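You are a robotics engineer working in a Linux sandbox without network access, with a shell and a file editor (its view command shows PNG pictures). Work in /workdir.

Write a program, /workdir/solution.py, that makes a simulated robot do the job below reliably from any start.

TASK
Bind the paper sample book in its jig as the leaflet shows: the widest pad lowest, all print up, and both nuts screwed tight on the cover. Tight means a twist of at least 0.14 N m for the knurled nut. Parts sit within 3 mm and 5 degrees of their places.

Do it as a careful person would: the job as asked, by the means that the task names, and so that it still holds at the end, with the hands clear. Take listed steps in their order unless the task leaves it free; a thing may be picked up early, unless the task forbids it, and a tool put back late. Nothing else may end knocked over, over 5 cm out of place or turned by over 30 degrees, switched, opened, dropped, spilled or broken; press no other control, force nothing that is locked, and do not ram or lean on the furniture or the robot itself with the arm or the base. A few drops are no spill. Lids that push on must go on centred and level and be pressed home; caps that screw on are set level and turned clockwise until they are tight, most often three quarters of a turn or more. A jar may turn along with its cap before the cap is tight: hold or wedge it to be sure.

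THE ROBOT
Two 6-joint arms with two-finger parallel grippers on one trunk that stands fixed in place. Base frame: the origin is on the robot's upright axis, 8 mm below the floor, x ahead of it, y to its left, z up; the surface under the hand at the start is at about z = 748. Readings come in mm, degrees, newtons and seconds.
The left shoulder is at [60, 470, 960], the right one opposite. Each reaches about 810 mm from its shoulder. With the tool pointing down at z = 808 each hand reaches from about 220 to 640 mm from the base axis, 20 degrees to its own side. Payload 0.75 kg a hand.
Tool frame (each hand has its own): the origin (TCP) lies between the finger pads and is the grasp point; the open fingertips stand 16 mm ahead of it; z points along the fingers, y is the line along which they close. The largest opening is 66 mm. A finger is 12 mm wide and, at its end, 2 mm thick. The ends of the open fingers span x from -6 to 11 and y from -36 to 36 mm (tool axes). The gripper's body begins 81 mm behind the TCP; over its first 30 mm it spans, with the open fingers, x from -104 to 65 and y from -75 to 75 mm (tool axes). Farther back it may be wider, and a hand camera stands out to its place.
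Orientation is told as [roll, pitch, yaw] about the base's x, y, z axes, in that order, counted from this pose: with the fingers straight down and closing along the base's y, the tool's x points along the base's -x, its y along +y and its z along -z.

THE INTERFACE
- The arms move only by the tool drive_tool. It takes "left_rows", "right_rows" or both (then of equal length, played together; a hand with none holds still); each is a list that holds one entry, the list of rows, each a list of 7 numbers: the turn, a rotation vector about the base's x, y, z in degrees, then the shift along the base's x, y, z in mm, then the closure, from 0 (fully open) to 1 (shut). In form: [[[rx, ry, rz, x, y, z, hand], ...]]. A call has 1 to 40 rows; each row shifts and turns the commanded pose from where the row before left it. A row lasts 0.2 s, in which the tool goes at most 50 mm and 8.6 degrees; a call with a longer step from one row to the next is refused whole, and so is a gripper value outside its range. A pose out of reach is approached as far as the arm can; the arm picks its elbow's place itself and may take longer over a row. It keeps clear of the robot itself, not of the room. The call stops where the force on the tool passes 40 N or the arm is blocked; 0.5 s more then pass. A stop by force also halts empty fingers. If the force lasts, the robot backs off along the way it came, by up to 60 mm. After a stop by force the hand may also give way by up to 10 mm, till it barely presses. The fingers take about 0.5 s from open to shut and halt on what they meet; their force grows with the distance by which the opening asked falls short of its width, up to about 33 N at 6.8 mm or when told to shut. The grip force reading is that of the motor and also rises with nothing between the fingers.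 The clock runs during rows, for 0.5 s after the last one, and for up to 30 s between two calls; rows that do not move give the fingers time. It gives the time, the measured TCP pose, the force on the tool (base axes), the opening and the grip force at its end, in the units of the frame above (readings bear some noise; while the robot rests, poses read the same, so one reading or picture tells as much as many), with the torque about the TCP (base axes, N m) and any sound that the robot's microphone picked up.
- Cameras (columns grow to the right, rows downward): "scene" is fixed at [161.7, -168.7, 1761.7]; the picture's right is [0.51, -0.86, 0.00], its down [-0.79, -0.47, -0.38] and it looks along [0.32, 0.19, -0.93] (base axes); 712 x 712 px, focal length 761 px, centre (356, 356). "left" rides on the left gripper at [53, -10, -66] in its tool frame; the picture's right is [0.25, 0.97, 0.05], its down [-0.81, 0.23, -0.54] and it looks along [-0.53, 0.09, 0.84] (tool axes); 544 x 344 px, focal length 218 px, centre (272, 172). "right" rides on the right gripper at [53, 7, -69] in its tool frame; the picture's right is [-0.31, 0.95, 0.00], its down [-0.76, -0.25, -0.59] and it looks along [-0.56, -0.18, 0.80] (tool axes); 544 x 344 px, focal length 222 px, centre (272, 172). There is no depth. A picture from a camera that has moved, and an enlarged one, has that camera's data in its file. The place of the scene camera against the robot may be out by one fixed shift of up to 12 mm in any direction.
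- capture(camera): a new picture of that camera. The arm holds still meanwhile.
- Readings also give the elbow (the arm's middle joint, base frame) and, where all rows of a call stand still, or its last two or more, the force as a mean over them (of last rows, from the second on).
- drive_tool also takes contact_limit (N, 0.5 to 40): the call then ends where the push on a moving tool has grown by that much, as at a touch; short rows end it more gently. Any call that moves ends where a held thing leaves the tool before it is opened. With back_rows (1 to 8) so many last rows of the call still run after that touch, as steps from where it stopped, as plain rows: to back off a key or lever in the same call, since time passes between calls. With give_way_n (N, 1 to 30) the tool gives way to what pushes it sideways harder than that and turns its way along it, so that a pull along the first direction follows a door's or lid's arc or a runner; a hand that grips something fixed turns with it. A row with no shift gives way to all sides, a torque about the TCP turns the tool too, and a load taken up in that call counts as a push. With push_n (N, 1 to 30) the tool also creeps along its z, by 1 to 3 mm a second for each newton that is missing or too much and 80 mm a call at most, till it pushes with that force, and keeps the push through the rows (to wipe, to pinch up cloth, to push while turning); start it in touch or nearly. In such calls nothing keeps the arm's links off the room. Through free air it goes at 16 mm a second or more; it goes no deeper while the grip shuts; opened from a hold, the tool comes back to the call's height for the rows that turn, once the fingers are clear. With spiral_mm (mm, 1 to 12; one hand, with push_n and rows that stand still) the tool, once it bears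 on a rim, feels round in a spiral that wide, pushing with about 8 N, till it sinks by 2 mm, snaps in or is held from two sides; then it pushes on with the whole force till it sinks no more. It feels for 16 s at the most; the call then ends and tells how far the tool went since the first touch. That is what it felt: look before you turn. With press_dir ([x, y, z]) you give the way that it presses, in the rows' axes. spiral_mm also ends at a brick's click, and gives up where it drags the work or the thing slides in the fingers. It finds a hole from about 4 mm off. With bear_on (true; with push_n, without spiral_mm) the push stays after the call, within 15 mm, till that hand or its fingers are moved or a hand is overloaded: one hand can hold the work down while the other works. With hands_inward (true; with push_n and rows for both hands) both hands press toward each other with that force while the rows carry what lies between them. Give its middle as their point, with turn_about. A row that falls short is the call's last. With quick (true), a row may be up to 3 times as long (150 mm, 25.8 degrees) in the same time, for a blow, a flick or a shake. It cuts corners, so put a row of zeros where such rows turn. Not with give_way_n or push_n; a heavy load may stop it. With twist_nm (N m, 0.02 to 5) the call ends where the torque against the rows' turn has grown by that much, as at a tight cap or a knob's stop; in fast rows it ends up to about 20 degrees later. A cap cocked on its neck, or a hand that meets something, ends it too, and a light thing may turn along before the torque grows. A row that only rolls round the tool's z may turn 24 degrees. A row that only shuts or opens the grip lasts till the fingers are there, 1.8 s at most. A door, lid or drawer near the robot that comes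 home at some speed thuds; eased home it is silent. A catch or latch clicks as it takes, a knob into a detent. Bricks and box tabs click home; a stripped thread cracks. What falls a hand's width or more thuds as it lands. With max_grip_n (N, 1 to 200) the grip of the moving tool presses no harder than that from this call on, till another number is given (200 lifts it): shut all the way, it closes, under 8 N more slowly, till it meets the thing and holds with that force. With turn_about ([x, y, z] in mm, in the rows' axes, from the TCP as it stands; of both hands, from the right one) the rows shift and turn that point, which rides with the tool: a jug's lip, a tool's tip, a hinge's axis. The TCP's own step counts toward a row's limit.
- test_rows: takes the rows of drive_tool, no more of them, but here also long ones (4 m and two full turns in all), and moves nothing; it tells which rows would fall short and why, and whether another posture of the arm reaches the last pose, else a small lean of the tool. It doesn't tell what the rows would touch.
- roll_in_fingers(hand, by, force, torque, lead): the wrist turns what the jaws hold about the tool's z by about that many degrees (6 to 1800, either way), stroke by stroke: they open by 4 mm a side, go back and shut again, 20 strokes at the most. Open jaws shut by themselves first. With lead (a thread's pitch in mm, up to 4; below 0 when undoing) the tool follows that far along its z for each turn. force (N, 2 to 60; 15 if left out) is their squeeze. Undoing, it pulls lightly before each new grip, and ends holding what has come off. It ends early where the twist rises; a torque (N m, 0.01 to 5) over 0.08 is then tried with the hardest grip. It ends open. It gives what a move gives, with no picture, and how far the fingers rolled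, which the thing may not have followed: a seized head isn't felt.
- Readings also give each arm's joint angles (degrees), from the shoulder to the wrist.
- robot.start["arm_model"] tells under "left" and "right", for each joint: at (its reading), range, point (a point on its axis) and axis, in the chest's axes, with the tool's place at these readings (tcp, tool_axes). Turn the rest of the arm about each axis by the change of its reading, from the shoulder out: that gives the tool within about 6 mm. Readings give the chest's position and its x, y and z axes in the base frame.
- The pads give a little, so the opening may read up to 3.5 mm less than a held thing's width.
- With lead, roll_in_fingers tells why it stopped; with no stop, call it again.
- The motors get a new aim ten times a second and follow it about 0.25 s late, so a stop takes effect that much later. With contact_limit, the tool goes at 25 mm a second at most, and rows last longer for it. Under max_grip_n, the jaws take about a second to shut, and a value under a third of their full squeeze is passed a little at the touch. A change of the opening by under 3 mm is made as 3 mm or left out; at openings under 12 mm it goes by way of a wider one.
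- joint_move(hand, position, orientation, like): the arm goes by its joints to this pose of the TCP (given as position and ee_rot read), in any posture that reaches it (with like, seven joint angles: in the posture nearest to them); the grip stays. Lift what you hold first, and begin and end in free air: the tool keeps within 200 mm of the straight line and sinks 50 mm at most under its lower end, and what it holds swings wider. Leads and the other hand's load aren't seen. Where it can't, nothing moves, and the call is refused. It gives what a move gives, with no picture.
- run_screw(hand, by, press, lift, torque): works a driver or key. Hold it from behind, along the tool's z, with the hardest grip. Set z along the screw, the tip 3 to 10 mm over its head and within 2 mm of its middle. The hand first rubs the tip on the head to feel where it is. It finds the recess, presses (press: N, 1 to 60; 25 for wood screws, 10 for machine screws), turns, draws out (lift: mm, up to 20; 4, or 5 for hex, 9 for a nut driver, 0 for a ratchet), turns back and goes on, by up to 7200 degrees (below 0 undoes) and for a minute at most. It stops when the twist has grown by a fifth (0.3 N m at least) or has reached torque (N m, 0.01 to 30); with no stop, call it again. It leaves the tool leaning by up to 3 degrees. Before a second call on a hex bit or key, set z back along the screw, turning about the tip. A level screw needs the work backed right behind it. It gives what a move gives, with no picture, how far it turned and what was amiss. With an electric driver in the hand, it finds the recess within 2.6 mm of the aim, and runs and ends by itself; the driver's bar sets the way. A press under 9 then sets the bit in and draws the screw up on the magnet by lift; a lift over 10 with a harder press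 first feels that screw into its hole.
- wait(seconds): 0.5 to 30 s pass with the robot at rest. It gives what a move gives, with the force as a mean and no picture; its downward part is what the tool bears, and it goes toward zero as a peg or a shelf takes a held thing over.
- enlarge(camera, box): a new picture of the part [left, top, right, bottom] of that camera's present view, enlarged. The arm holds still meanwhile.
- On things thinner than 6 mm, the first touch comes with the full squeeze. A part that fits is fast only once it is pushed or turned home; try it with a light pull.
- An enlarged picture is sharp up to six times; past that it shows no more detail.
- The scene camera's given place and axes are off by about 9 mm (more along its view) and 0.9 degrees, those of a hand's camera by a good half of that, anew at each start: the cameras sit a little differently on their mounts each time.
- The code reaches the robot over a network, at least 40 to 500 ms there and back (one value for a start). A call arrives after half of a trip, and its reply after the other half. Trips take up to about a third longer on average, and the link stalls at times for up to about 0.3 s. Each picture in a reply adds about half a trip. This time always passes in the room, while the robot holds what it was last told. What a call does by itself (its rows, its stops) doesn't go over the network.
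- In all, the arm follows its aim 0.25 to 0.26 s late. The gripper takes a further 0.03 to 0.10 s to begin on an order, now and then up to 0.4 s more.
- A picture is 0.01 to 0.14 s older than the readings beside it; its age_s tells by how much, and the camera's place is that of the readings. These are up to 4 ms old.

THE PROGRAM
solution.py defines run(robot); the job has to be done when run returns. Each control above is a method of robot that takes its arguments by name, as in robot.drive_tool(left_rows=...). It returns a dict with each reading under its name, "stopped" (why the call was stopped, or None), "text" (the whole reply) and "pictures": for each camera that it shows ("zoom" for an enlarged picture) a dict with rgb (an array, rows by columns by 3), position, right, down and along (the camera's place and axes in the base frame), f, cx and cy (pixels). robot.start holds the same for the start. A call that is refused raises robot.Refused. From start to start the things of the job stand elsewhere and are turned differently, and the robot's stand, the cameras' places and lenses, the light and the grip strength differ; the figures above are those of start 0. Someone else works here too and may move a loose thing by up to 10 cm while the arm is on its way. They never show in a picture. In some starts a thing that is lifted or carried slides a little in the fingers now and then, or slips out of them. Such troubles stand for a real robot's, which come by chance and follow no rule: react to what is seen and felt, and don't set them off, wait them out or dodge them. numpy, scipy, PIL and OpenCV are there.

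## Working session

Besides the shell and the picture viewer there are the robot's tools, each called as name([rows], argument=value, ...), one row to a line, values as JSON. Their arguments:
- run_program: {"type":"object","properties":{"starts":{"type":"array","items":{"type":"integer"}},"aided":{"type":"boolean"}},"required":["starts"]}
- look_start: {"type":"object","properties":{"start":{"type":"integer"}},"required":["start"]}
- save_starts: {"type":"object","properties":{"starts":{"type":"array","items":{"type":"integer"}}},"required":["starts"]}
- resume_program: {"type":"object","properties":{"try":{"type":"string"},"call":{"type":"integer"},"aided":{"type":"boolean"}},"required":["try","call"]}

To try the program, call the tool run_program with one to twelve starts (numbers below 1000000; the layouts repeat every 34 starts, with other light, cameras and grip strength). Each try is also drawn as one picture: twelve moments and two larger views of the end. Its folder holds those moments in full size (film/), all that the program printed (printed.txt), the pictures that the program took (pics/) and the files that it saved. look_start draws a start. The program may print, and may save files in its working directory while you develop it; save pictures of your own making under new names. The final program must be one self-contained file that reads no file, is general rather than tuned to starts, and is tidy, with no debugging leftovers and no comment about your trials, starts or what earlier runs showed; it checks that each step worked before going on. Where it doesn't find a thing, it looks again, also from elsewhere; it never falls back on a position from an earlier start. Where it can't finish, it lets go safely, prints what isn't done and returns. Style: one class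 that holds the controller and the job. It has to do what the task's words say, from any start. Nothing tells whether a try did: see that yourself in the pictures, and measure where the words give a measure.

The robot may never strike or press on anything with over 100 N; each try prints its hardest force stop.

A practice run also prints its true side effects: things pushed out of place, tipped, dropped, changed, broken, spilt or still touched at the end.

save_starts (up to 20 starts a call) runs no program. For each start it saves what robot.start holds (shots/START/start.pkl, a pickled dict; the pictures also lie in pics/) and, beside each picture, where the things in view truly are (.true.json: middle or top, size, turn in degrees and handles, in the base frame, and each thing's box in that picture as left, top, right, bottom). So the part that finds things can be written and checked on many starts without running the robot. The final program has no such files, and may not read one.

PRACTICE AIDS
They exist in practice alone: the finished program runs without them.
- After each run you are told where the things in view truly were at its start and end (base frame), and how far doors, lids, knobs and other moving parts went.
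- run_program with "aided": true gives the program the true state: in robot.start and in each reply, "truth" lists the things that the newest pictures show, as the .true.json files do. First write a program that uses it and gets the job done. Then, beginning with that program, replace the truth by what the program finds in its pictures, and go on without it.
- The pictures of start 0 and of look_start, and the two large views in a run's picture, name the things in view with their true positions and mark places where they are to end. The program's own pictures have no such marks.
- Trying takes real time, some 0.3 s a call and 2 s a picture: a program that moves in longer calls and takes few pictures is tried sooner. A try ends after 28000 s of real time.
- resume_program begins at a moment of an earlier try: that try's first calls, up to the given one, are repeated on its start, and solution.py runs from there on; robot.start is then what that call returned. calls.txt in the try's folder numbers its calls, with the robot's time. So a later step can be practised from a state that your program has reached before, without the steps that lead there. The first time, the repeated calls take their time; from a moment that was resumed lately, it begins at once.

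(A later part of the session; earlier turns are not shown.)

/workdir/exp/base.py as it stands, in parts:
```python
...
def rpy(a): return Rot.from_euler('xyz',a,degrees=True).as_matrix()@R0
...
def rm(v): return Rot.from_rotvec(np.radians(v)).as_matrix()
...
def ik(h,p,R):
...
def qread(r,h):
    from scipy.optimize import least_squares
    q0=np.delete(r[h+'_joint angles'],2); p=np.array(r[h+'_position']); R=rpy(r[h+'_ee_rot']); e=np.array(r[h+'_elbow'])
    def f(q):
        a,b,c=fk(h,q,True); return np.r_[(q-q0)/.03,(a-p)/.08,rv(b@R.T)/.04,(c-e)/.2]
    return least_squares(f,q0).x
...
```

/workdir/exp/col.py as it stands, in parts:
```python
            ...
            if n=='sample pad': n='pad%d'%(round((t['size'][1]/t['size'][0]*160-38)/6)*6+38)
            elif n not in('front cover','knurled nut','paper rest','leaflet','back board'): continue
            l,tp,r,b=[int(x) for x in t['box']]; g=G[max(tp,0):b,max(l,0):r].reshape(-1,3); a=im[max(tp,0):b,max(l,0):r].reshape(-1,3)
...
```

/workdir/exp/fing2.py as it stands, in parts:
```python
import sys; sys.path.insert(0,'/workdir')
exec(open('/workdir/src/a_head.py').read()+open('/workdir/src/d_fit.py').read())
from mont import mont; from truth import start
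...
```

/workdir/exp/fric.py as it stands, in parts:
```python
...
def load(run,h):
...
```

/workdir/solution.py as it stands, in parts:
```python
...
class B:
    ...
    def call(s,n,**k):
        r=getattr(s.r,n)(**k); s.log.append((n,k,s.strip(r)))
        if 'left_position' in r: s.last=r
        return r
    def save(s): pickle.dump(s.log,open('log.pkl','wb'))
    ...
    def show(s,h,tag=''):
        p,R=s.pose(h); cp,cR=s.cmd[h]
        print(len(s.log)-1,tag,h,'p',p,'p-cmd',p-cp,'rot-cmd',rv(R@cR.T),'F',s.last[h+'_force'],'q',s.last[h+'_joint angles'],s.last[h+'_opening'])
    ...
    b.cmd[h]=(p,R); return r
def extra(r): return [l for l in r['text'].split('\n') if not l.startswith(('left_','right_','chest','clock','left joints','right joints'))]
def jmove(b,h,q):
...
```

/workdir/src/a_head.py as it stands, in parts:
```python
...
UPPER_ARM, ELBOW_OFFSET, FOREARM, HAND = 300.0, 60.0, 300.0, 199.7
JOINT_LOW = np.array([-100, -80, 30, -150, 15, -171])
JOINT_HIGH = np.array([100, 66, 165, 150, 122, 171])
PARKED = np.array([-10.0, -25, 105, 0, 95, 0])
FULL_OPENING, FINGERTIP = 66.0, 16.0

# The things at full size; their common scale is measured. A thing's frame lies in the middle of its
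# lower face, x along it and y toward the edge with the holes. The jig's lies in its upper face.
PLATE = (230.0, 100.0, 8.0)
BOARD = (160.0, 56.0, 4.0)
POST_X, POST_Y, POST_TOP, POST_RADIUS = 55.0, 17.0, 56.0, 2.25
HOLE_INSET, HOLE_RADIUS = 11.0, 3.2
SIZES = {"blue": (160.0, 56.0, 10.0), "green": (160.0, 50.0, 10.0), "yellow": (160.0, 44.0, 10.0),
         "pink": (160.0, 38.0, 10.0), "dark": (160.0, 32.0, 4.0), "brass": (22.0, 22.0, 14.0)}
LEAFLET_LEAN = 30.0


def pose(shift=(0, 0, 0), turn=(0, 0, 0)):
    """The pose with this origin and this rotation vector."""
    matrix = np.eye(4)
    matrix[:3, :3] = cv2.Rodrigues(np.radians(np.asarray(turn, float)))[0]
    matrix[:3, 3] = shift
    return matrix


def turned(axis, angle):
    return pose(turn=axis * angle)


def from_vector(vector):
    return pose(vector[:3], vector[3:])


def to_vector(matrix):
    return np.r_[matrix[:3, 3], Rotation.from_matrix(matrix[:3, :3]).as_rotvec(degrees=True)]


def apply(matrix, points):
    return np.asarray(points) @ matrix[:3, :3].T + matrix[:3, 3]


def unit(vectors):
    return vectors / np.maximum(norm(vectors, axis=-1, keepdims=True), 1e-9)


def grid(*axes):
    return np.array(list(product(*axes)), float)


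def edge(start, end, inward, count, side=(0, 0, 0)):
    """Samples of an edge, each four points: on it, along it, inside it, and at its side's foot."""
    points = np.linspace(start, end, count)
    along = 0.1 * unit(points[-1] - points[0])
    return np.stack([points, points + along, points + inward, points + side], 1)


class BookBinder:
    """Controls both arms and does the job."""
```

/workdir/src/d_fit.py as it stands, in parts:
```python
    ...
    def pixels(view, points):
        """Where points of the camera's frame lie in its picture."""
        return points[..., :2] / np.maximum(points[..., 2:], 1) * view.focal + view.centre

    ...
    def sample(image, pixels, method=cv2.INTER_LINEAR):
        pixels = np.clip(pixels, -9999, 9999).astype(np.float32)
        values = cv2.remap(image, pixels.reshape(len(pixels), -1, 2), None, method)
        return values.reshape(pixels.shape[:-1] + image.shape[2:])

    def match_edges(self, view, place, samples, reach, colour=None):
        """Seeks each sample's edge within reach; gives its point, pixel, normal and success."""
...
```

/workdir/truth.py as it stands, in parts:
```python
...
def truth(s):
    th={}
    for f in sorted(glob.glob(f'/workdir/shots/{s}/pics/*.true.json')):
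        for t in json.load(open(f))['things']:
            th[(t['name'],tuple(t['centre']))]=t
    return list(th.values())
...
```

```bash
cd /workdir; python3 - <<'E'
import sys; sys.path.insert(0,'exp')
from vis import *
for run in ('runs/009_start26',):
    L=pickle.load(open(run+'/log.pkl','rb')); print(len(L))
    cmd={}
    for i,(n,k,r) in enumerate(L):
        if n=='joint_move': cmd[k['hand']]=(np.array(k['position']),rpy(k['orientation'])); h=k['hand']
        elif n=='drive_tool':
            h='left' if 'left_rows' in k else 'right'
            if h not in cmd: continue
            p,R=cmd[h]
            for row in k[h+'_rows'][0]: p=p+row[3:6]; R=rm(row[:3])@R
            cmd[h]=(p,R)
        else: continue
        qc=ik(h,*cmd[h]); qr=qread(r,h)
        if i<90: print(i,h[0],len(k.get(h+'_rows',[[]])[0]),qc,qr-qc)
E
```

```text
318
1 l 0 [-10. -25. 105.  -0.  95.  -0.] [ 0.16  1.34 -0.18  0.19 -0.11  0.03]
2 r 0 [ 43.  35.  75.  15.  62. 100.] [-0.12  0.27  0.84 -0.38  0.35 -0.48]
3 r 1 [ 43.  35.  75.  15.  62. 100.] [-0.11  0.36  0.73 -0.3   0.23 -0.39]
4 r 1 [ 43.  35.  75.  15.  62. 100.] [-0.11  0.36  0.73 -0.3   0.23 -0.39]
5 r 1 [ 43.  35.  75.  15.  62. 100.] [-0.11  0.36  0.73 -0.3   0.23 -0.39]
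6 r 1 [ 43.1  35.   75.   15.   62.  100. ] [-0.07  0.38  0.65 -0.31  0.23 -0.2 ]
7 r 1 [ 43.2  35.   75.   15.   62.  100. ] [-0.06  0.35  0.67 -0.31  0.25 -0.1 ]
8 r 1 [ 43.3  35.   75.   15.   62.  100. ] [-0.09  0.33  0.73 -0.31  0.13 -0.08]
9 r 1 [ 43.4  35.   75.   15.   62.  100. ] [-0.11  0.37  0.69 -0.29  0.04  0.01]
10 r 1 [ 43.5  35.   75.   15.   62.  100. ] [-0.2   0.35  0.64 -0.22  0.03  0.01]
11 r 1 [ 43.6  35.   75.   15.   62.  100. ] [-0.2   0.36  0.6  -0.22  0.03  0.01]
12 r 1 [ 43.7  35.   75.   15.   62.  100. ] [-0.26  0.35  0.61 -0.22  0.03  0.02]
13 r 1 [ 43.8  35.   75.   15.   62.  100. ] [-0.27  0.36  0.65 -0.08  0.04 -0.2 ]
14 r 1 [ 43.9  35.   75.   15.   62.  100. ] [-0.25  0.36  0.63 -0.02  0.03 -0.27]
15 r 1 [ 44.  35.  75.  15.  62. 100.] [-0.3   0.4   0.62 -0.01  0.03 -0.29]
16 r 1 [ 44.1  35.   75.   15.   62.  100. ] [-0.23  0.41  0.64 -0.01  0.02 -0.27]
17 r 1 [ 44.2  35.   75.   15.   62.  100. ] [-0.25  0.42  0.64 -0.01  0.01 -0.17]
18 r 1 [ 44.3  35.   75.   15.   62.  100. ] [-0.25  0.42  0.64 -0.04  0.01 -0.11]
19 r 1 [ 44.4  35.   75.   15.   62.  100. ] [-0.32  0.42  0.64  0.1   0.02 -0.38]
20 r 1 [ 44.5  35.   75.   15.   62.  100. ] [-0.34  0.39  0.64  0.1   0.05 -0.48]
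21 r 1 [ 44.6  35.   75.   15.   62.  100. ] [-0.36  0.41  0.64  0.12  0.02 -0.46]
22 r 1 [ 44.7  35.   75.   15.   62.  100. ] [-0.3   0.38  0.65  0.1   0.03 -0.37]
23 r 1 [ 44.8  35.   75.   15.   62.  100. ] [-0.25  0.4   0.66  0.11  0.03 -0.26]
24 r 1 [ 44.9  35.   75.   15.   62.  100. ] [-0.28  0.39  0.68  0.1  -0.   -0.17]
25 r 1 [ 45.  35.  75.  15.  62. 100.] [-0.25  0.39  0.67  0.09 -0.06 -0.09]
26 r 1 [ 44.9  35.   75.   15.   62.  100. ] [-0.16  0.39  0.67  0.11 -0.04 -0.06]
27 r 1 [ 44.8  35.   75.   15.   62.  100. ] [-0.06  0.39  0.67  0.11 -0.04 -0.06]
28 r 1 [ 44.7  35.   75.   15.   62.  100. ] [ 0.04  0.39  0.67  0.11 -0.04 -0.06]
29 r 1 [ 44.6  35.   75.   15.   62.  100. ] [ 0.14  0.39  0.67  0.11 -0.04 -0.06]
30 r 1 [ 44.5  35.   75.   15.   62.  100. ] [ 0.08  0.4   0.63  0.09 -0.07 -0.18]
31 r 1 [ 44.4  35.   75.   15.   62.  100. ] [ 0.08  0.41  0.65  0.09 -0.05 -0.18]
32 r 1 [ 44.3  35.   75.   15.   62.  100. ] [ 0.08  0.42  0.63  0.09 -0.05 -0.38]
33 r 1 [ 44.2  35.   75.   15.   62.  100. ] [ 0.17  0.42  0.64 -0.02 -0.07  0.03]
34 r 1 [ 44.1  35.   75.   15.   62.  100. ] [ 0.24  0.47  0.56 -0.01  0.03  0.02]
35 r 1 [ 44.  35.  75.  15.  62. 100.] [ 0.15  0.55  0.43 -0.01  0.12  0.03]
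36 r 1 [ 43.9  35.   75.   15.   62.  100. ] [ 0.16  0.56  0.43 -0.03  0.11 -0.  ]
37 r 1 [ 43.8  35.   75.   15.   62.  100. ] [ 0.11  0.63  0.12  0.    0.43 -0.07]
38 r 1 [ 43.7  35.   75.   15.   62.  100. ] [ 0.09  0.68  0.06  0.08  0.43 -0.08]
39 r 1 [ 43.6  35.   75.   15.   62.  100. ] [ 0.06  0.67  0.07  0.09  0.43 -0.06]
40 r 1 [ 43.5  35.   75.   15.   62.  100. ] [ 0.08  0.66  0.09  0.1   0.45 -0.05]
41 r 1 [ 43.4  35.   75.   15.   62.  100. ] [ 0.17  0.66  0.08  0.11  0.45 -0.06]
42 r 1 [ 43.3  35.   75.   15.   62.  100. ] [ 0.05  0.66  0.08  0.15  0.46 -0.21]
43 r 1 [ 43.2  35.   75.   15.   62.  100. ] [ 0.02  0.65  0.07  0.2   0.46 -0.39]
44 r 1 [ 43.1  35.   75.   15.   62.  100. ] [ 0.09  0.65  0.36  0.18 -0.16 -0.38]
45 r 1 [ 43.  35.  75.  15.  62. 100.] [ 0.1   0.67  0.35  0.07 -0.06 -0.1 ]
46 r 1 [ 42.9  35.   75.   15.   62.  100. ] [ 0.11  0.67  0.35  0.08 -0.08 -0.1 ]
47 r 1 [ 42.8  35.   75.   15.   62.  100. ] [ 0.09  0.66  0.33  0.08 -0.06 -0.1 ]
48 r 1 [ 42.7  35.   75.   15.   62.  100. ] [ 0.08  0.66  0.34  0.08  0.15 -0.11]
49 r 1 [ 42.6  35.   75.   15.   62.  100. ] [ 0.06  0.68  0.2   0.07  0.15 -0.17]
50 r 1 [ 42.5  35.   75.   15.   62.  100. ] [ 0.11  0.67  0.16  0.09  0.24 -0.18]
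51 r 1 [ 42.4  35.   75.   15.   62.  100. ] [ 0.06  0.66  0.14  0.12  0.24 -0.17]
52 r 1 [ 42.3  35.   75.   15.   62.  100. ] [ 0.15  0.68  0.09  0.18  0.26 -0.18]
53 r 1 [ 42.2  35.   75.   15.   62.  100. ] [ 0.12  0.72  0.09  0.19  0.26 -0.16]
54 r 1 [ 42.1  35.   75.   15.   62.  100. ] [ 0.07  0.72  0.07  0.19  0.26 -0.17]
55 r 1 [ 42.  35.  75.  15.  62. 100.] [ 0.05  0.71  0.09  0.19  0.27 -0.38]
56 r 1 [ 42.5  35.   75.   15.   62.  100. ] [-0.22  0.66  0.15  0.25  0.23 -0.18]
57 r 1 [ 43.  35.  75.  15.  62. 100.] [-0.07  0.66  0.16 -0.23  0.23  0.1 ]
58 r 1 [ 43.    35.15  75.    15.    62.   100.  ] [-0.07  0.5   0.14 -0.09  0.12  0.12]
59 r 1 [ 43.   35.3  75.   15.   62.  100. ] [-0.09  0.39  0.37 -0.02 -0.17  0.01]
60 r 1 [ 43.    35.45  75.    15.    62.   100.  ] [-0.07  0.26  0.46  0.11 -0.15  0.02]
61 r 1 [ 43.   35.6  75.   15.   62.  100. ] [-0.07  0.3   0.48  0.11 -0.16  0.01]
62 r 1 [ 43.    35.75  75.    15.    62.   100.  ] [-0.08  0.2   0.47  0.18 -0.17  0.02]
63 r 1 [ 43.   35.9  75.   15.   62.  100. ] [-0.07  0.26  0.47  0.18 -0.16 -0.09]
64 r 1 [ 43.    36.05  75.    15.    62.   100.  ] [-0.06  0.14  0.47  0.17 -0.17 -0.09]
65 r 1 [ 43.   36.2  75.   15.   62.  100. ] [-0.01  0.4   0.45 -0.22 -0.26  0.12]
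66 r 1 [ 43.    36.35  75.    15.    62.   100.  ] [ 0.    0.43  0.49 -0.19 -0.15  0.13]
67 r 1 [ 43.   36.5  75.   15.   62.  100. ] [ 0.    0.3   0.48 -0.11 -0.14  0.12]
68 r 1 [ 43.    36.65  75.    15.    62.   100.  ] [-0.02  0.16  0.47 -0.03 -0.15 -0.  ]
69 r 1 [ 43.   36.8  75.   15.   62.  100. ] [-0.03  0.25  0.5   0.18 -0.18 -0.19]
70 r 1 [ 43.    36.95  75.    15.    62.   100.  ] [-0.03  0.11  0.56  0.19 -0.25 -0.16]
71 r 1 [ 43.   37.1  75.   15.   62.  100. ] [-0.03  0.04  0.59  0.18 -0.23 -0.2 ]
72 r 1 [ 43.    37.25  75.    15.    62.   100.  ] [-0.01  0.21  0.59 -0.12 -0.23 -0.08]
73 r 1 [ 43.   37.4  75.   15.   62.  100. ] [-0.01  0.29  0.57  0.1  -0.17 -0.16]
74 r 1 [ 43.    37.55  75.    15.    62.   100.  ] [-0.01  0.13  0.59  0.08 -0.25 -0.19]
75 r 1 [ 43.   37.7  75.   15.   62.  100. ] [-0.01  0.02  0.62  0.1  -0.38 -0.17]
76 r 1 [ 43.    37.85  75.    15.    62.   100.  ] [-0.    0.45  0.52  0.06  0.01 -0.1 ]
77 r 1 [ 43.  38.  75.  15.  62. 100.] [-0.02  0.43  0.53  0.1   0.04 -0.09]
78 r 1 [ 43.    37.85  75.    15.    62.   100.  ] [-0.02  0.58  0.53  0.1   0.04 -0.09]
79 r 1 [ 43.   37.7  75.   15.   62.  100. ] [-0.    0.73  0.52  0.01  0.11 -0.07]
80 r 1 [ 43.    37.55  75.    15.    62.   100.  ] [-0.01  0.88  0.54 -0.01  0.06 -0.1 ]
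81 r 1 [ 43.   37.4  75.   15.   62.  100. ] [-0.02  1.05  0.45 -0.02  0.11 -0.1 ]
82 r 1 [ 43.    37.25  75.    15.    62.   100.  ] [-0.01  1.18  0.47 -0.02  0.06 -0.1 ]
83 r 1 [ 43.   37.1  75.   15.   62.  100. ] [-0.01  1.33  0.46 -0.02  0.06 -0.1 ]
84 r 1 [ 43.    36.95  75.    15.    62.   100.  ] [-0.01  1.48  0.44 -0.01  0.05 -0.09]
85 r 1 [ 43.   36.8  75.   15.   62.  100. ] [-0.02  1.62  0.07 -0.01  0.37 -0.1 ]
86 r 1 [ 43.    36.65  75.    15.    62.   100.  ] [-0.03  1.78  0.07 -0.12  0.27 -0.09]
87 r 1 [ 43.   36.5  75.   15.   62.  100. ] [-0.02  1.92  0.06 -0.12  0.27 -0.12]
88 r 1 [ 43.    36.35  75.    15.    62.   100.  ] [-0.03  2.07  0.06 -0.11  0.17 -0.19]
89 r 1 [ 43.   36.2  75.   15.   62.  100. ] [-0.03  2.22  0.06 -0.11  0.17 -0.19]
```

```bash
cd /workdir; python3 - <<'E'
s=open('src/a_head.py').read()
s=s.replace('''LEAFLET_LEAN = 30.0
''','''LEAFLET_LEAN = 30.0

# Redness, yellowness and lightness against the table's (logarithms), and how much each may differ.
TINTS = {"table": ((0, 0, -0.08), (0.07, 0.09, 0.25)),
         "blue": ((-0.08, -0.14, 0.40), (0.10, 0.10, 0.17)),
         "green": ((-0.18, 0.36, 0.23), (0.11, 0.15, 0.30)),
         "yellow": ((0.19, 0.95, 0.36), (0.10, 0.28, 0.25)),
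         "pink": ((0.48, 0.24, 0.44), (0.14, 0.15, 0.30)),
         "dark": ((0.13, 0.20, -0.62), (0.10, 0.12, 0.30)),
         "brass": ((0.35, 1.20, -0.55), (0.15, 0.35, 0.35)),
         "wood": ((0.37, 0.72, 0.02), (0.14, 0.25, 0.30)),
         "white": ((0.15, 0.25, 0.62), (0.10, 0.12, 0.25))}

# The map of the table: its first cell, its cells' size and their number.
MAP_ORIGIN, MAP_CELL, MAP_SHAPE = np.array([130.0, -620.0]), 2.0, (360, 620)
''')
s=s.replace('''FULL_OPENING, FINGERTIP = 66.0, 16.0
''','''FULL_OPENING = 66.0
FINGERTIP = np.array([4.5, 0, 16])
# By how much a joint's reading passes its command when it has turned backward, and forward.
TRAIL = np.array([[0.12, 2.5, 0.5, 0.1, 0.15, 0.15], [-0.12, 0.3, 0.0, -0.1, -0.15, -0.15]])
''')
open('src/a_head.py','w').write(s)
E
cat > src/b_arm.py <<'E'
    def __init__(self, robot):
        self.robot = robot
        self.arms = [self.new_arm("left", -1), self.new_arm("right", 1)]
        self.scale = 0.96
        self.table = 742.0
        self.jig = self.board = self.leaflet = None
        self.sightings = []
        self.stack = BOARD[2]
        self.map = np.full(MAP_SHAPE + (3,), 9.0, np.float32)
        self.cells = MAP_ORIGIN + MAP_CELL * np.moveaxis(np.indices(MAP_SHAPE), 0, -1)

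    def new_arm(self, name, side):
        start = self.robot.start
        picture = start["pictures"][name]
        arm = Record(name=name, side=side, shoulder=np.array([60.0, -470 * side, 960]),
                     offsets=np.zeros(6), base=np.eye(4), mount_error=np.eye(4), trail=TRAIL.copy(),
                     mount=inv(self.read_pose(start, name)) @ self.picture_pose(picture),
                     closure=0.0, synced=False, parked=False, held=None, table_tint=None)
        self.read(arm, start)
        arm.command = arm.joints - TRAIL.mean(0)
        arm.wide = self.new_view(arm, picture)
        return arm

    # ---- The arms' geometry ----

    @staticmethod
    def read_pose(reply, name):
        tool = pose(reply[name + "_position"])
        tool[:3, :3] = Rotation.from_euler("xyz", reply[name + "_ee_rot"], degrees=True).as_matrix()
        return tool @ turned(Y, 180)

    def read(self, arm, reply):
        arm.joints = self.inverse(arm, self.read_pose(reply, arm.name))
        arm.opening = reply[arm.name + "_opening"]
        arm.torque = np.array(reply[arm.name + "_torque"])

    @staticmethod
    def forward(arm, joints):
        """The tool's pose as the robot reckons it from these joint angles."""
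        waist, shoulder, elbow, forearm, wrist, roll = joints
        return (pose(arm.shoulder, Z * arm.side * waist) @ turned(Y, shoulder)
                @ pose((ELBOW_OFFSET, 0, UPPER_ARM), Y * (elbow - 90))
                @ pose(X * FOREARM, X * arm.side * forearm) @ turned(Y, wrist)
                @ turned(X, arm.side * roll) @ pose(X * HAND, Y * 90))

    @staticmethod
    def inverse(arm, tool):
        """Undoes forward; for a pose out of reach the elbow comes out straight."""
        wrist = tool[:3, 3] - HAND * tool[:3, 2] - arm.shoulder
        span, upper = norm(wrist), np.hypot(UPPER_ARM, ELBOW_OFFSET)
        crook = np.arctan2(ELBOW_OFFSET, UPPER_ARM)
        bend, lift = np.arccos(np.clip([(span ** 2 - upper ** 2 - FOREARM ** 2) / (2 * upper * FOREARM),
                                        (span ** 2 + upper ** 2 - FOREARM ** 2) / (2 * upper * span)], -1, 1))
        waist, shoulder, elbow = np.degrees([np.arctan2(wrist[1], wrist[0]),
                                             np.arccos(wrist[2] / span) - lift - crook, bend + crook])
        rest = turned(Y, 90 - shoulder - elbow) @ turned(Z, -waist) @ tool
        return np.r_[arm.side * waist, shoulder, elbow,
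                     np.degrees([arm.side * np.arctan2(rest[1, 2], -rest[2, 2]), np.arccos(rest[0, 2]),
                                 arm.side * np.arctan2(rest[0, 1], -rest[0, 0])])]

    def tool(self, arm, joints=None):
        """The tool's true pose at these readings, or now."""
        return arm.base @ self.forward(arm, (arm.joints if joints is None else joints) + arm.offsets)

    def solve(self, arm, tool):
        """The readings at which the tool truly has this pose."""
        return self.inverse(arm, inv(arm.base) @ tool) - arm.offsets

    def strain(self, arm, tool):
        """A cost that grows toward the joints' limits and is infinite past them."""
        joints = self.solve(arm, tool)
        room = np.minimum(joints - JOINT_LOW, JOINT_HIGH - joints)
        return np.exp(-room / [5, 4, 10, 20, 8, 5]).sum() if room.min() > 0 else np.inf

    # ---- Keeping clear ----

    def clearance(self, points):
        """How far the points keep above the table's things, and how far from the leaflet."""
        level = np.where(np.abs(points[:, 1]) > 520, 125.0, 22.0)
        if self.jig is not None:
            local = apply(inv(self.jig), points) / self.scale
            on_book = (np.abs(local[:, :2]) < (88, 36)).all(1)
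            at_post = np.hypot(np.abs(local[:, 0]) - POST_X, local[:, 1] - POST_Y) < 14
            level[on_book] = (PLATE[2] + max(self.stack, 12)) * self.scale
            level[at_post] = (PLATE[2] + POST_TOP + 6) * self.scale
        return (points[:, 2] - self.table - level).min(), self.leaflet_gap(points).min()

    def leaflet_gap(self, points):
        if self.leaflet is None:
            return 545 + 0.55 * (points[..., 2] - self.table) - points[..., 0]
        across, back, up = np.moveaxis(apply(inv(self.leaflet.pose), points), -1, 0)
        lean = np.radians(LEAFLET_LEAN)
        return np.max([np.abs(across) - self.leaflet.width / 2, up - self.leaflet.height,
                       up * np.sin(lean) - back * np.cos(lean)], 0)

    def route(self, arm, start, goal, height):
        """Joint angles from start to goal that keep the hand and its load over height and off the leaflet."""
        tips = grid((-1, 10), (-36, 36), (16,))
        if arm.held:
            tips = np.vstack([tips, apply(arm.held.pose, self.outline(arm.held.kind))])
        count = int(np.abs((goal - start) / [3, 3, 4, 6, 6, 7]).max()) + 4
        tools = [self.tool(arm, joints) for joints in np.linspace(start, goal, count)]
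        needs = np.zeros((count, 3))
        for need, tool in zip(needs, tools):
            body, ends = apply(tool, BODY), apply(tool, tips)
            need[2] = max(0, self.table + height - ends[:, 2].min(), 15 - self.clearance(body)[0],
                          12 - self.clearance(ends)[0])
            while need[0] < 250 and self.leaflet_gap(np.vstack([body, ends]) + need * [-1, 0, 1]).min() < 15:
                need[0] += 5
        apart = np.abs(np.subtract.outer(np.arange(count), np.arange(count)))
        needs = (needs[None] - 12 * np.maximum(apart - 1, 0)[..., None]).max(1) * [-1, 0, 1]
        path = [self.solve(arm, pose(need) @ tool) for need, tool in zip(needs, tools)]
        path = np.unwrap([start] + path, period=360, axis=0)[1:]
        return list(np.clip(path, JOINT_LOW - 3, JOINT_HIGH + 3)) + [goal]

    # ---- Moving ----

    def drive(self, arm, commands, speed=200.0, rest=0, **options):
        """Sends the arm through these joint commands; tells whether nothing stopped it."""
        rows, last = [], self.forward(arm, arm.command)
        joints = arm.command
        for target in commands:
            change = to_vector(inv(last) @ self.forward(arm, target))
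            count = int(max(norm(change[:3]) / (0.2 * speed), norm(change[3:]) / 7.5)) + 1
            for step in np.linspace(joints, target, count + 1)[1:]:
                tool = self.forward(arm, step)
                row = np.r_[to_vector(tool @ inv(last))[3:], tool[:3, 3] - last[:3, 3], arm.closure]
                rows.append((row.tolist(), step))
                last = tool
            joints = target
        rows += [([0.0] * 6 + [arm.closure], joints)] * rest
        for first in range(0, len(rows), 40):
            batch, steps = zip(*rows[first:first + 40])
            reply = self.robot.drive_tool(**{arm.name + "_rows": [list(batch)]}, **options)
            self.read(arm, reply)
            arm.command = steps[-1]
            if reply["stopped"] or "out of reach" in reply["text"]:
                arm.command, arm.synced = arm.joints - arm.trail.mean(0), False
                return False
        return True

    def sync(self, arm):
        """Makes the robot's commanded pose known again; the hand has to be in free air."""
        joints = np.clip(arm.joints - arm.trail.mean(0), JOINT_LOW, JOINT_HIGH)
        tool = self.forward(arm, joints)
        angles = Rotation.from_matrix((tool @ turned(Y, 180))[:3, :3]).as_euler("xyz", degrees=True)
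        self.read(arm, self.robot.joint_move(hand=arm.name, position=tool[:3, 3].tolist(),
                                             orientation=angles.tolist(), like=np.insert(joints, 2, 0).tolist()))
        arm.command, arm.synced = joints, True

    def follow(self, arm, path, learn=0.0, **options):
        """Leads the readings along a path, commanding each joint ahead by as much as it trails."""
        path = np.array(path)
        forward = 0.5 + 0.5 * np.clip(np.diff([arm.joints, *path], axis=0) / 0.08, -1, 1)
        trail = (1 - forward) * arm.trail[0] + forward * arm.trail[1]
        done = self.drive(arm, [arm.joints - 0.7 * trail[0] - 0.3 * arm.trail.mean(0), *(path - trail)], **options)
        if done:
            arm.trail += learn * (arm.joints - path[-1]) * [1 - forward[-1], forward[-1]]
            leeway = np.array([0.3, 2.0, 1.0, 0.4, 0.5, 0.4])
            arm.trail = np.clip(arm.trail, TRAIL - leeway, TRAIL + leeway)
        return done

    def line(self, arm, goal, speed=100.0, **options):
        """Moves the tool straight to a pose."""
        start = self.tool(arm)
        change = to_vector(inv(start) @ goal)
        count = int(max(norm(change[:3]) / 20, norm(change[3:]) / 6)) + 1
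        path = [self.solve(arm, start @ from_vector(change * (k + 1) / count)) for k in range(count)]
        return self.follow(arm, np.clip(path, JOINT_LOW - [3, 3, 12, 3, 3, 3], JOINT_HIGH + 3), speed=speed, **options)

    def travel(self, arm, goal, height=90.0):
        """Moves the tool through free air to a pose, once the other arm is out of the way."""
        for other in self.arms:
            if other is not arm:
                self.park(other)
        arm.parked = False
        return self.cross(arm, self.solve(arm, goal), height)

    def cross(self, arm, joints, height):
        if not arm.synced:
            rise = self.table + 150 - self.tool(arm)[2, 3]
            if rise > 0:
                self.line(arm, pose(Z * rise) @ self.tool(arm))
            self.sync(arm)
        return self.follow(arm, self.route(arm, arm.joints, joints, height), rest=1)

    def park(self, arm):
        if not arm.parked:
            arm.parked = self.cross(arm, PARKED, 160.0) or self.cross(arm, PARKED, 160.0)

    def spread(self, arm, opening, **options):
        arm.closure = float(np.clip(1 - opening / FULL_OPENING, 0, 1))
        self.drive(arm, [], rest=2, **options)

E
cat > src/c_see.py <<'E'
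    # ---- Pictures ----

    @staticmethod
    def picture_pose(picture):
        axes = np.transpose([picture["right"], picture["down"], picture["along"]])
        return pose(picture["position"], Rotation.from_matrix(axes).as_rotvec(degrees=True))

    def new_view(self, arm, picture):
        view = Record(arm=arm, rgb=np.asarray(picture["rgb"], np.float32), focal=picture["f"],
                      centre=np.array([picture["cx"], picture["cy"]]) - 0.5,
                      joints=self.inverse(arm, self.picture_pose(picture) @ inv(arm.mount)))
        view.free = np.zeros(view.rgb.shape[:2], np.uint8)
        view.free[3:-3, 3:-3] = 1
        return view

    def camera(self, view):
        """The true pose of the camera that took this view."""
        return self.tool(view.arm, view.joints) @ view.arm.mount @ view.arm.mount_error

    def look(self, arm, points=None, margin=12):
        """Takes a picture, enlarged on the points if any are given, and masks the fingers in it."""
        mount = arm.mount @ arm.mount_error
        if points is None:
            picture = self.robot.capture(camera=arm.name)["pictures"][arm.name]
        else:
            spots = self.pixels(arm.wide, apply(inv(self.tool(arm) @ mount), points))
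            size = np.array(arm.wide.free.shape[::-1])
            low = np.clip(spots.min(0) - margin, 0, size - 50)
            high = np.clip(spots.max(0) + margin, low + 50, size)
            box = [int(value) for value in (*low, *high)]
            picture = self.robot.enlarge(camera=arm.name, box=box)["pictures"]["zoom"]
        view = self.new_view(arm, picture)
        arm.joints = view.joints
        for side in (-1, 1):
            self.blank(view, view.free, apply(inv(mount), (FINGER + Y * arm.opening / 2) * [1, side, 1]))
        return view

    def blank(self, view, mask, corners):
        """Clears the mask where the convex body with these corners (camera's frame) shows."""
        steps = np.linspace(0, 1, 12)[:, None, None, None]
        points = (corners[None] * steps + corners[:, None] * (1 - steps)).reshape(-1, 3)
        spots = self.pixels(view, points[points[:, 2] > 4])
        if len(spots) > 2:
            cv2.fillConvexPoly(mask, cv2.convexHull(np.clip(spots, -2e4, 2e4).astype(np.int32)), 0)

    def viewpoints(self, arm, target, distance, leans=(0, 15, 30)):
        """Costs and poses of the tool from which its camera sees the target past the fingers."""
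        aim = turned(Y, 18) @ pose(-arm.mount[:3, 3] * [1, 0.3, 1])
        found = []
        for lean, heading, yaw in product(leans, range(0, 360, 45), range(0, 360, 30)):
            if lean or not heading:
                tool = (pose(target, apply(turned(Z, heading), Y * lean)) @ pose(Z * distance, Z * yaw)
                        @ turned(Y, 180) @ aim)
                cost = self.strain(arm, tool)
                if cost < 1 and min(self.clearance(apply(tool, BODY))) > 35:
                    found.append((cost + (lean / 30) ** 2, tool))
        if not found:
            raise RuntimeError("there is no place to look from")
        return found

    def visit(self, arm, target, distance, unlike=(), like=None):
        """Brings the camera over the target, by a short way and from another side than these views."""
        like = arm.joints if like is None else like
        sides = [unit(self.camera(view)[:3, 3] - target) for view in unlike]

        def cost(choice):
            side = unit((choice[1] @ arm.mount)[:3, 3] - target)
            return (choice[0] + norm(self.solve(arm, choice[1]) - like) / 100
                    + sum(8 * max(0, 0.45 - norm(side - other)) for other in sides))

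        self.travel(arm, min(self.viewpoints(arm, target, distance), key=cost)[1])

    # ---- The map of the table ----

    @staticmethod
    def tint(rgb):
        return np.log(rgb + 6) @ np.array([[1, 0.5, 1 / 3], [-1, 0.5, 1 / 3], [0, -1, 1 / 3]], np.float32)

    @staticmethod
    def likeness(tints, kind):
        middle, spread = TINTS[kind]
        return (1 / (1 + (np.square((tints - middle) / spread).sum(-1) / 2.5) ** 3)).astype(np.float32)

    def chart(self, view, slant=1.25):
        """Lays a picture flat on the map, leaving out what the leaflet and the book hide."""
        camera = self.camera(view)
        free = view.free.copy()
        if self.leaflet:
            half, height = self.leaflet.width / 2 + 4, self.leaflet.height
            profile = ((-2, 0), (height * np.tan(np.radians(LEAFLET_LEAN)) - 10, height), (0.75 * height, 0))
            corners = [(x, y, z) for x in (-half, half) for y, z in profile]
            self.blank(view, free, apply(inv(camera) @ self.leaflet.pose, corners))
        if self.board is not None:
            top = self.stack if self.stack < 46 else POST_TOP + 12
            corners = grid((-82, 82), (-30, 30), (0, top)) * self.scale
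            self.blank(view, free, apply(inv(camera) @ self.board, corners))
        ground = np.dstack([self.cells, np.full(MAP_SHAPE, self.table + 9)])
        spots = self.pixels(view, apply(inv(camera), ground))
        rays = ground - camera[:3, 3]
        seen = ((self.sample(free, spots, cv2.INTER_NEAREST) > 0) & (rays @ camera[:3, 2] > 20)
                & (norm(rays[..., :2], axis=2) < -slant * rays[..., 2]))
        tints = self.tint(self.sample(cv2.GaussianBlur(view.rgb, (0, 0), 0.6), spots))
        bare = tints[seen & (np.abs(self.cells - (450, 0)) < (170, 450)).all(2)]
        table = view.arm.table_tint
        if table is None:
            table = view.arm.table_tint = np.median(bare[bare[:, 1] <= np.percentile(bare[:, 1], 60)], 0)
        bare = bare[(np.abs(bare - table) < (0.07, 0.07, 0.25)).all(1)]
        if len(bare) > 500:
            table = np.median(bare, 0)
        self.map[seen] = tints[seen] - table
        return seen

    def spot(self, kind, near=None, reach=0.0, count=1):
        """The scores and poses of the places on the map that look most like a thing."""
        likeness = self.likeness(self.map, kind)
        half = np.array(SIZES.get(kind, PLATE)[:2]) * self.scale / 2
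        span = int((norm(half) + 10) / MAP_CELL)
        around = MAP_CELL * np.moveaxis(np.mgrid[-span:span + 1, -span:span + 1], 0, -1)
        yaws = {"wood": range(-108, -71, 3), "brass": (0,)}.get(kind, range(0, 180, 5))
        scores = []
        for yaw in yaws:
            local = np.abs(around @ turned(Z, yaw)[:2, :2])
            outside = norm(local, axis=2) - half[0] if kind == "brass" else (local - half).max(2)
            inside, rim = outside < -1, (outside > 3) & (outside < 10)
            if kind == "wood":
                inside, rim = inside & (outside > -20), rim | (local < (65, 20)).all(2)
            scores.append(cv2.filter2D(likeness, -1, inside / inside.sum() - rim / rim.sum()))
        score, best = np.max(scores, 0), np.argmax(scores, 0)
        score[np.abs(self.cells[..., 1]) > 540] = -1
        if near is not None:
            score[norm(self.cells - near[:2], axis=2) > reach] = -1
        found = []
        for _ in range(count):
            cell = np.unravel_index(score.argmax(), MAP_SHAPE)
            found.append((score[cell], pose((*self.cells[cell], self.table), Z * yaws[best[cell]])))
            score[norm(self.cells - self.cells[cell], axis=2) < half[0] + 8] = -1
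        return found

    def survey(self, offset=0.0):
        """Maps the table with both hands' cameras; the first time, also finds the leaflet."""
        views = []
        for arm in sorted(self.arms, key=lambda arm: arm.parked):
            self.spread(arm, 0)
            for x, y in ((440, 90), (270, 130), (270, 330), (500, 370)):
                place = (x + offset, -arm.side * (y + offset), self.table + 290)
                self.travel(arm, pose(place, Y * 180))
                views.append(self.look(arm))
            self.spread(arm, FULL_OPENING)
        views.sort(key=lambda view: self.camera(view)[0, 3])
        if self.leaflet is None:
            self.find_leaflet(views)
        self.map[:] = 9
        for slant, view in product((1.4, 0.8), views):
            self.chart(view, slant)

    def find_leaflet(self, views):
        """The leaflet stands where a long, straight, white border begins behind the jig."""
        white = np.zeros(MAP_SHAPE, bool)
        for view in views:
            seen = self.chart(view)
            white |= ndimage.binary_opening(seen & (self.likeness(self.map, "white") > 0.4), np.ones((2, 4)))
        white &= (np.abs(self.cells - self.jig[:2, 3] - (190, 0)) < (100, 370)).all(2)
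        columns = np.flatnonzero(white.any(0))
        border = self.cells[white.argmax(0)[columns], columns]
        best = np.zeros(len(border), bool)
        for yaw in np.radians(np.arange(-15, 15, 0.5)):
            depth = border @ (np.cos(yaw), np.sin(yaw))
            level = np.abs(np.subtract.outer(depth, depth)) < 4
            best = max([best, *level], key=np.count_nonzero)
        runs = np.split(border[best], np.flatnonzero(np.diff(border[best, 1]) > 170) + 1)
        border = max(runs, key=len)
        if len(border) * MAP_CELL < 200:
            raise RuntimeError("the leaflet was not found")
        line = np.polyfit(border[:, 1], border[:, 0], 1)
        ends = np.array([(np.polyval(line, y), y, self.table) for y in border[[2, -3], 1]])
        width = max(norm(ends[1] - ends[0]) + 4, 395)
        self.leaflet = Record(pose=pose(ends.mean(0), Z * (-90 - np.degrees(np.arctan(line[0])))),
                              width=width, height=0.65 * width)

E
cat > src/e_cal.py <<'E'
    # ---- Edge models ----

    @staticmethod
    def finger_edges():
        edges = np.vstack([edge((-1.03, 33.19, 14), (-16.17, 37.28, -29), 4 * X, 20),
                           edge((1.2, 33, 15.92), (7.8, 33, 15.92), -6 * Z, 10),
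                           edge((9.70, 36.17, 14), (14.34, 45.17, -8), -3 * X, 12)])
        return np.vstack([edges, edges * [1, -1, 1]])

    @staticmethod
    def slab_edges(eye, size, top, rounding):
        """The upper edges of a box as seen from the eye, with the sides that show."""
        edges = []
        for (out, along), sign in product(((X, Y), (Y, X)), (-1, 1)):
            half, length, out = out @ size / 2, along @ size / 2 - 3, out * sign
            side_shows = eye @ out > half
            core = out * (half - rounding) + Z * (top - size[2] + rounding if side_shows else top - rounding)
            grazed = unit(np.cross(along, eye - core))
            limb = core + rounding * grazed * np.sign(grazed @ (out - Z if side_shows else out + Z))
            upper = out * (half - 0.3 * rounding) + Z * (top - 0.3 * rounding) if side_shows else limb
            edges.append(edge(upper - along * length, upper + along * length, -4 * out,
                              int(length / 2.5) + 6, limb - upper))
        return np.vstack(edges)

    @staticmethod
    def circle_edges(middle, radius, inward, count, side=0 * Z, eye=0 * Z):
        angles = np.linspace(0, 2 * np.pi, count, endpoint=False)[:, None]
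        out = np.cos(angles) * X + np.sin(angles) * Y
        points = middle + radius * out
        side_shows = ((eye - points) * out).sum(1, keepdims=True) > 0
        return np.stack([points, points + 0.1 * np.cross(Z, out), points - inward * out,
                         points + side * side_shows], 1)

    def holes(self, kind):
        """The middles of a part's holes in its lower face."""
        if kind == "brass":
            return np.zeros((1, 3))
        return grid((-POST_X, POST_X), (SIZES[kind][1] / 2 - HOLE_INSET,), (0,)) * self.scale

    def outline(self, kind):
        """Points that span a part."""
        return grid(np.linspace(-0.5, 0.5, 9), (-0.5, 0, 0.5), (0, 1)) * SIZES[kind] * self.scale

    def model(self, kind, holes=True):
        """The function that gives a thing's edges as seen from a place in its frame."""
        size = np.array(SIZES.get(kind, PLATE)) * self.scale

        def edges(eye):
            if kind == "wood":
                return [self.slab_edges(eye, size, 0, 1.0)]
            if kind == "brass":
                found = [self.circle_edges(Z * size[2], size[0] / 2, 3, 40, -Z * NUT_HEAD * self.scale, eye)]
            else:
                found = [self.slab_edges(eye, size, size[2], 0.4)]
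            if holes:
                found += [self.circle_edges(hole + Z * size[2], HOLE_RADIUS * self.scale, -2.5, 20)
                          for hole in self.holes(kind)]
            return [np.vstack(found)]

        return edges

    # ---- Calibration ----

    def find_fingers(self, arm):
        """Measures how the camera truly sits on the hand from where the open fingers show."""
        view = self.look(arm)
        view.free = arm.wide.free
        edges = apply(inv(arm.mount), self.finger_edges())
        found = self.fit(lambda eye: [edges], np.eye(4), (3, 3, 6, 0.35, 0.35, 0.35),
                         [(view, np.eye(4)), (arm.wide, np.eye(4))], (12, 8, 4, 2, 1, 0.6),
                         colour=np.percentile(view.rgb, 12, (0, 1)))
        if found.share > 0.5:
            arm.mount_error = arm.finger_fit = inv(found.pose)
        return found.share > 0.5

    def sight_jig(self, view, guess=None):
        """Measures the jig's plate in a view and keeps that for the calibration."""
        camera = self.camera(view)
        doubt, reaches = ((4, 4, 4, 1, 1, 1), (4, 2, 1)) if guess is None else ((20, 20, 20, 4, 4, 6), (14, 10, 6, 3, 1.5, 1))
        found = self.fit(self.model("wood"), self.jig if guess is None else guess, doubt, [(view, camera)], reaches)
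        if found.share < 0.6 or found.hits < 60:
            return None
        spread = 4 * inv(found.information + 1e-4 * np.eye(6)) + np.diag(np.square([0.15] * 3 + [0.05] * 3))
        self.sightings.append(Record(arm=view.arm, joints=view.joints, jig=inv(camera) @ found.pose,
                                     scale=self.scale, weight=np.linalg.cholesky(inv(spread)).T))
        return found.pose

    def seek_jig(self, arm):
        """Looks for the jig from where the hand is, without trusting the arm's calibration."""
        view = self.look(arm)
        self.map[:] = 9
        self.chart(view)
        near, reach = ((470, 0), 260) if self.jig is None else (self.jig[:2, 3], 90)
        guess = self.spot("wood", near, reach)[0][1] @ pose(Z * PLATE[2])
        corners = apply(guess, grid((-0.5, 0.5), (-0.5, 0.5), (0,)) * PLATE)
        found = self.sight_jig(self.look(arm, corners, 16), guess)
        if found is not None:
            self.jig = found if self.jig is None else self.jig
            self.adjust()
        return found is not None

    def calibrate(self, arm):
        """Finds the fingers and the jig, then looks at the jig in postures that differ widely."""
        for x, y in ((400, 40), (340, 130), (450, -30), (320, -40)):
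            self.travel(arm, pose((x, -arm.side * y, self.table + 270), Y * 180), 160.0)
            if self.find_fingers(arm) and self.seek_jig(arm):
                break
        else:
            raise RuntimeError("the jig was not found")

    def refine(self, arm):
        choices = [tool for distance in (215, 270) for _, tool in self.viewpoints(arm, self.jig[:3, 3], distance)]
        postures = np.array([self.solve(arm, tool) for tool in choices])
        used = [arm.joints]
        wanted = len(self.sightings) + 7
        while len(self.sightings) < wanted:
            if len(used) > 16:
                raise RuntimeError("the jig could not be measured")
            apart = norm((postures[:, None] - used) * [2, 1, 0.7, 1.3, 1.3, 0.6], axis=2).min(1)
            self.travel(arm, choices[apart.argmax()], 120.0)
            used.append(postures[apart.argmax()])
            self.seek_jig(arm)

    def adjust(self):
        """Finds the jig's pose, the things' scale and the arms' errors that explain all sightings."""
        def misfit(values):
            self.jig, self.scale = pose(values[:3], Z * values[3]), values[4] / 100
            errors = [[(self.scale - 0.96) / 0.04]]
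            for arm, own in zip(self.arms, values[5:].reshape(2, 3, 6)):
                arm.offsets, arm.base, arm.mount_error = own[0], from_vector(own[1]), arm.finger_fit @ from_vector(own[2])
                errors.append((own / CALIBRATION_DOUBT).ravel())
            for sighting in self.sightings:
                seen = sighting.jig.copy()
                seen[:3, 3] *= self.scale / sighting.scale
                error = sighting.weight @ to_vector(inv(self.jig) @ self.camera(sighting) @ seen)
                errors.append(error / (1 + error @ error / 16) ** 0.35)
            return np.concatenate(errors)

        values = np.r_[self.jig[:3, 3], to_vector(self.jig)[5], 100 * self.scale]
        for arm in self.arms:
            values = np.r_[values, arm.offsets, to_vector(arm.base), to_vector(inv(arm.finger_fit) @ arm.mount_error)]
        for _ in range(3):
            error = misfit(values)
            slope = np.transpose([(misfit(values + step) - error) / 0.01 for step in 0.01 * np.eye(len(values))])
            values = values - np.linalg.lstsq(slope, error, rcond=None)[0]
        misfit(values)
        self.table = self.jig[2, 3] - PLATE[2] * self.scale

E
python3 - <<'E'
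s=open('/workdir/src/a_head.py').read()
s=s.replace('''def edge(start''','''@@SHAPES@@def edge(start''').replace('@@SHAPES@@','')
s=s.replace('''class BookBinder:''','''# In the tool's frame: corners around one shut finger, and points on the gripper's body and the wrist.
FINGER = np.vstack([grid((-1.5, 10.5), (-1, 3.5), (17,)), grid((-16, 19.5), (3, 21), (-25,)),
                    grid((-28, 29), (6, 34), (-58,)), grid((-28, 29), (6, 34), (-80,))])
BODY = np.vstack([grid(np.linspace(-28, 28, 5), np.linspace(-68, 68, 9), (-58,)),
                  grid((-30, 0, 30), np.linspace(-75, 75, 11), (-81, -130)),
                  grid((40, 52, 65), np.linspace(-40, 40, 7), (-66, -100)),
                  grid(np.linspace(-104, -40, 6), np.linspace(-32, 32, 6), (-97,)),
                  grid((-120,), (-32, 0, 32), (-123, -145)), grid((-45, 45), (-45, 45), (-170, -230))])


class BookBinder:''')
s=s.replace('''HOLE_INSET, HOLE_RADIUS = 11.0, 3.2''','''HOLE_INSET, HOLE_RADIUS, NUT_HEAD = 11.0, 3.2, 10.0''')
s=s.replace('''
# The things at full''','''# How far the joints' readings, the arm's base and the camera's mount may be off.
CALIBRATION_DOUBT = np.array([[1, 1, 1, 2, 2, 2], [1, 1, 1, 0.1, 0.1, 0.1], [0.8, 0.8, 1, 0.3, 0.3, 0.2]])

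# The things at full''')
open('/workdir/src/a_head.py','w').write(s)
s=open('/workdir/src/b_arm.py').read()
s=s.replace("mount_error=np.eye(4), trail","mount_error=np.eye(4), finger_fit=np.eye(4), trail")
open('/workdir/src/b_arm.py','w').write(s)
E
cat > src/h_job.py <<'E'
    # ---- The job ----

    def prepare(self):
        for arm in self.arms:
            self.calibrate(arm)
            self.refine(arm)
        self.board = self.jig
        self.survey()


def run(robot):
    BookBinder(robot).prepare()
E
cat > src/dev.txt <<'E'


# ======== practice only ========
import pickle, time, traceback
from PIL import Image
np.set_printoptions(precision=2,suppress=True,linewidth=220)
class Spy:
    def __init__(s,robot):
        s.r=robot; s.start=robot.start; s.Refused=robot.Refused; s.n=0; s.truth={}; s.last=robot.start; s.note(robot.start)
    def note(s,r):
        for t in r.get('truth') or []:
            s.truth[(t['name'],t['size'][1]) if t['name']!='knurled nut' else (t['name'],round(t['centre'][0]/30),round(t['centre'][1]/30))]=t
    def __getattr__(s,n):
        def f(**k):
            r=getattr(s.r,n)(**k); s.n+=1; s.note(r)
            if 'left_position' in r:
                s.last=r
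                x=[l for l in r['text'].split('\n') if l and not l.startswith(('left_','right_','chest','clock','left joints','right joints'))]
                if x or r['stopped']: print('   !!',s.n,n,r['stopped'],x)
            return r
        return f
def P(b,*a): print('[%d %.0fs]'%(b.robot.n,b.robot.last['clock']),*a)
_fit=BookBinder.fit; NF=[0]
def overlay(b,model,place,views,name,reach,colour=None):
    ims=[]
    for v,c in views:
        im=cv2.resize((v.rgb*np.where(v.free>0,1,.7)[...,None]+np.where(v.free>0,0,40)[...,None]*np.array([1,0,0])).astype(np.uint8),None,fx=2,fy=2,interpolation=cv2.INTER_CUBIC); L=inv(c)@place
        for S in model(inv(L)[:3,3]):
            m=b.match_edges(v,L,S,reach,colour)
            for Q,col in((b.pixels(v,apply(L,S[:,3])),(255,0,255)),(b.pixels(v,apply(L,S[:,0])),(255,0,0)),(m[m[:,7]>0,3:5],(0,255,0))):
                for p in Q:
                    if np.abs(p).max()<3000: cv2.circle(im,(int((p[0]*2+.5)*16),int((p[1]*2+.5)*16)),22,col,-1,cv2.LINE_AA,4)
        ims.append(im)
    Image.fromarray(np.hstack(ims)).save(name,quality=88)
def fit(b,model,guess,doubt,views,reaches,start=None,colour=None):
    r=_fit(b,model,guess,doubt,views,reaches,start,colour); NF[0]+=1
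    who=traceback.extract_stack(limit=2)[0].name
    if who not in QUIET or r.share<.6:
        overlay(b,model,r.pose,views,'f%04d_%d_%s.jpg'%(b.robot.n,NF[0],who),reaches[-1],colour)
        P(b,'  fit',NF[0],who,'share %.2f hits %d'%(r.share,r.hits),'moved',to_vector(inv(guess)@r.pose))
    return r
QUIET=set()
BookBinder.fit=fit
def savemap(b,name):
    M=inv(np.array([[1,.5,1/3],[-1,.5,1/3],[0,-1,1/3]])); im=np.exp((np.where(b.map>8,-9,b.map)+[-.13,-.22,4.75])@M)-6; im[b.map[...,0]>8]=(255,0,255)
    im=np.ascontiguousarray(np.clip(im,0,255).astype(np.uint8)); im=cv2.resize(im,None,fx=2,fy=2)
    px=lambda Q:(((Q[:,:2]-MAP_ORIGIN)/MAP_CELL*2+.5)[:,::-1]).astype(np.int32)
    if b.leaflet: cv2.polylines(im,[px(apply(b.leaflet.pose,[[-b.leaflet.width/2,0,0],[b.leaflet.width/2,0,0]]))],False,(255,255,255),2)
    for k in SIZES:
        f=b.spot(k,count=4 if k=='brass' else 2); print('   ',k,[(round(float(s),2),T[:2,3].round().tolist()) for s,T in f])
        for s,T in f[:2 if k=='brass' else 1]: cv2.polylines(im,[px(apply(T,np.array([[-1,-1,0],[1,-1,0],[1,1,0],[-1,1,0]])*SIZES[k]*b.scale/2))],True,(255,0,0),1)
    Image.fromarray(im[::-1,::-1]).save(name)
_survey=BookBinder.survey
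def survey(b,*a,**k):
    _survey(b,*a,**k); P(b,'survey; leaflet',to_vector(b.leaflet.pose),b.leaflet.width); savemap(b,'map%04d.png'%b.robot.n)
BookBinder.survey=survey
def report(b):
    P(b,'jig',to_vector(b.jig),'len %.2f table %.1f'%(b.scale*160,b.table))
    for a in b.arms:
        E=[]
        for s in b.sightings:
            if s.arm is a:
                T=s.jig.copy(); T[:3,3]*=b.scale/s.scale; E.append(to_vector(inv(b.jig)@b.camera(s)@T))
        print('   ',a.name,len(E),'off',a.offsets,'base',to_vector(a.base),'mount',to_vector(inv(a.finger_fit)@a.mount_error),'rms',np.sqrt(np.mean(np.square(E),0)) if E else '')
def dump(b):
    pickle.dump({k:v for k,v in b.__dict__.items() if k!='robot'},open('state%04d.pkl'%b.robot.n,'wb'))
def restore(b,f):
    b.__dict__.update(pickle.load(open(f,'rb')))
def run(robot):
    t=time.process_time(); b=BookBinder(Spy(robot))
    try: main(b)
    except Exception: traceback.print_exc(file=__import__('sys').stdout)
    P(b,'end cpu %.0f'%(time.process_time()-t))
E
cat > build.sh <<'E'
#!/bin/bash
# build.sh [main file]: core.py = final program; solution.py = core + practice hooks + main
cd /workdir; cat src/[a-z]_*.py > core.py
if [ -n "$1" ]; then cat core.py src/dev.txt "$1" > solution.py; else cp core.py solution.py; fi
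python3 -c "import ast;ast.parse(open('solution.py').read())"
E
chmod +x build.sh; cat > exp/m1.py <<'E'
def main(b):
    b.prepare(); report(b); dump(b)
E
./build.sh exp/m1.py; python3 - <<'E'
import sys; sys.path.insert(0,'/workdir')
from core import *; from truth import start
import time
b=BookBinder(Record(start=start(7)))
for a in b.arms: print(a.joints, b.robot.start[a.name+'_joint angles'], b.forward(a,a.joints)[:3,3]); t=time.time(); print(len(b.viewpoints(a,np.array([460,40,750]),215)),time.time()-t); print(len(b.route(a,a.joints,PARKED,160)))
E
```

```text
[4.05016025e+01 8.14659437e+00 9.35241267e+01 8.58264772e-02
 7.90454573e+01 4.03826718e+01] [40.5, 8.3, 0.0, 93.4, 0.1, 79.2, 40.4] [358.8 214.4 988.1]
80 0.019566774368286133
21
[5.97059811e+01 9.17444202e+00 7.40895644e+01 4.30646874e-02
 9.74558323e+01 5.97092066e+01] [59.7, 9.3, 0.0, 73.9, 0.1, 97.6, 59.7] [ 262.9 -122.4 1082.1]
47 0.01847243309020996
28
```

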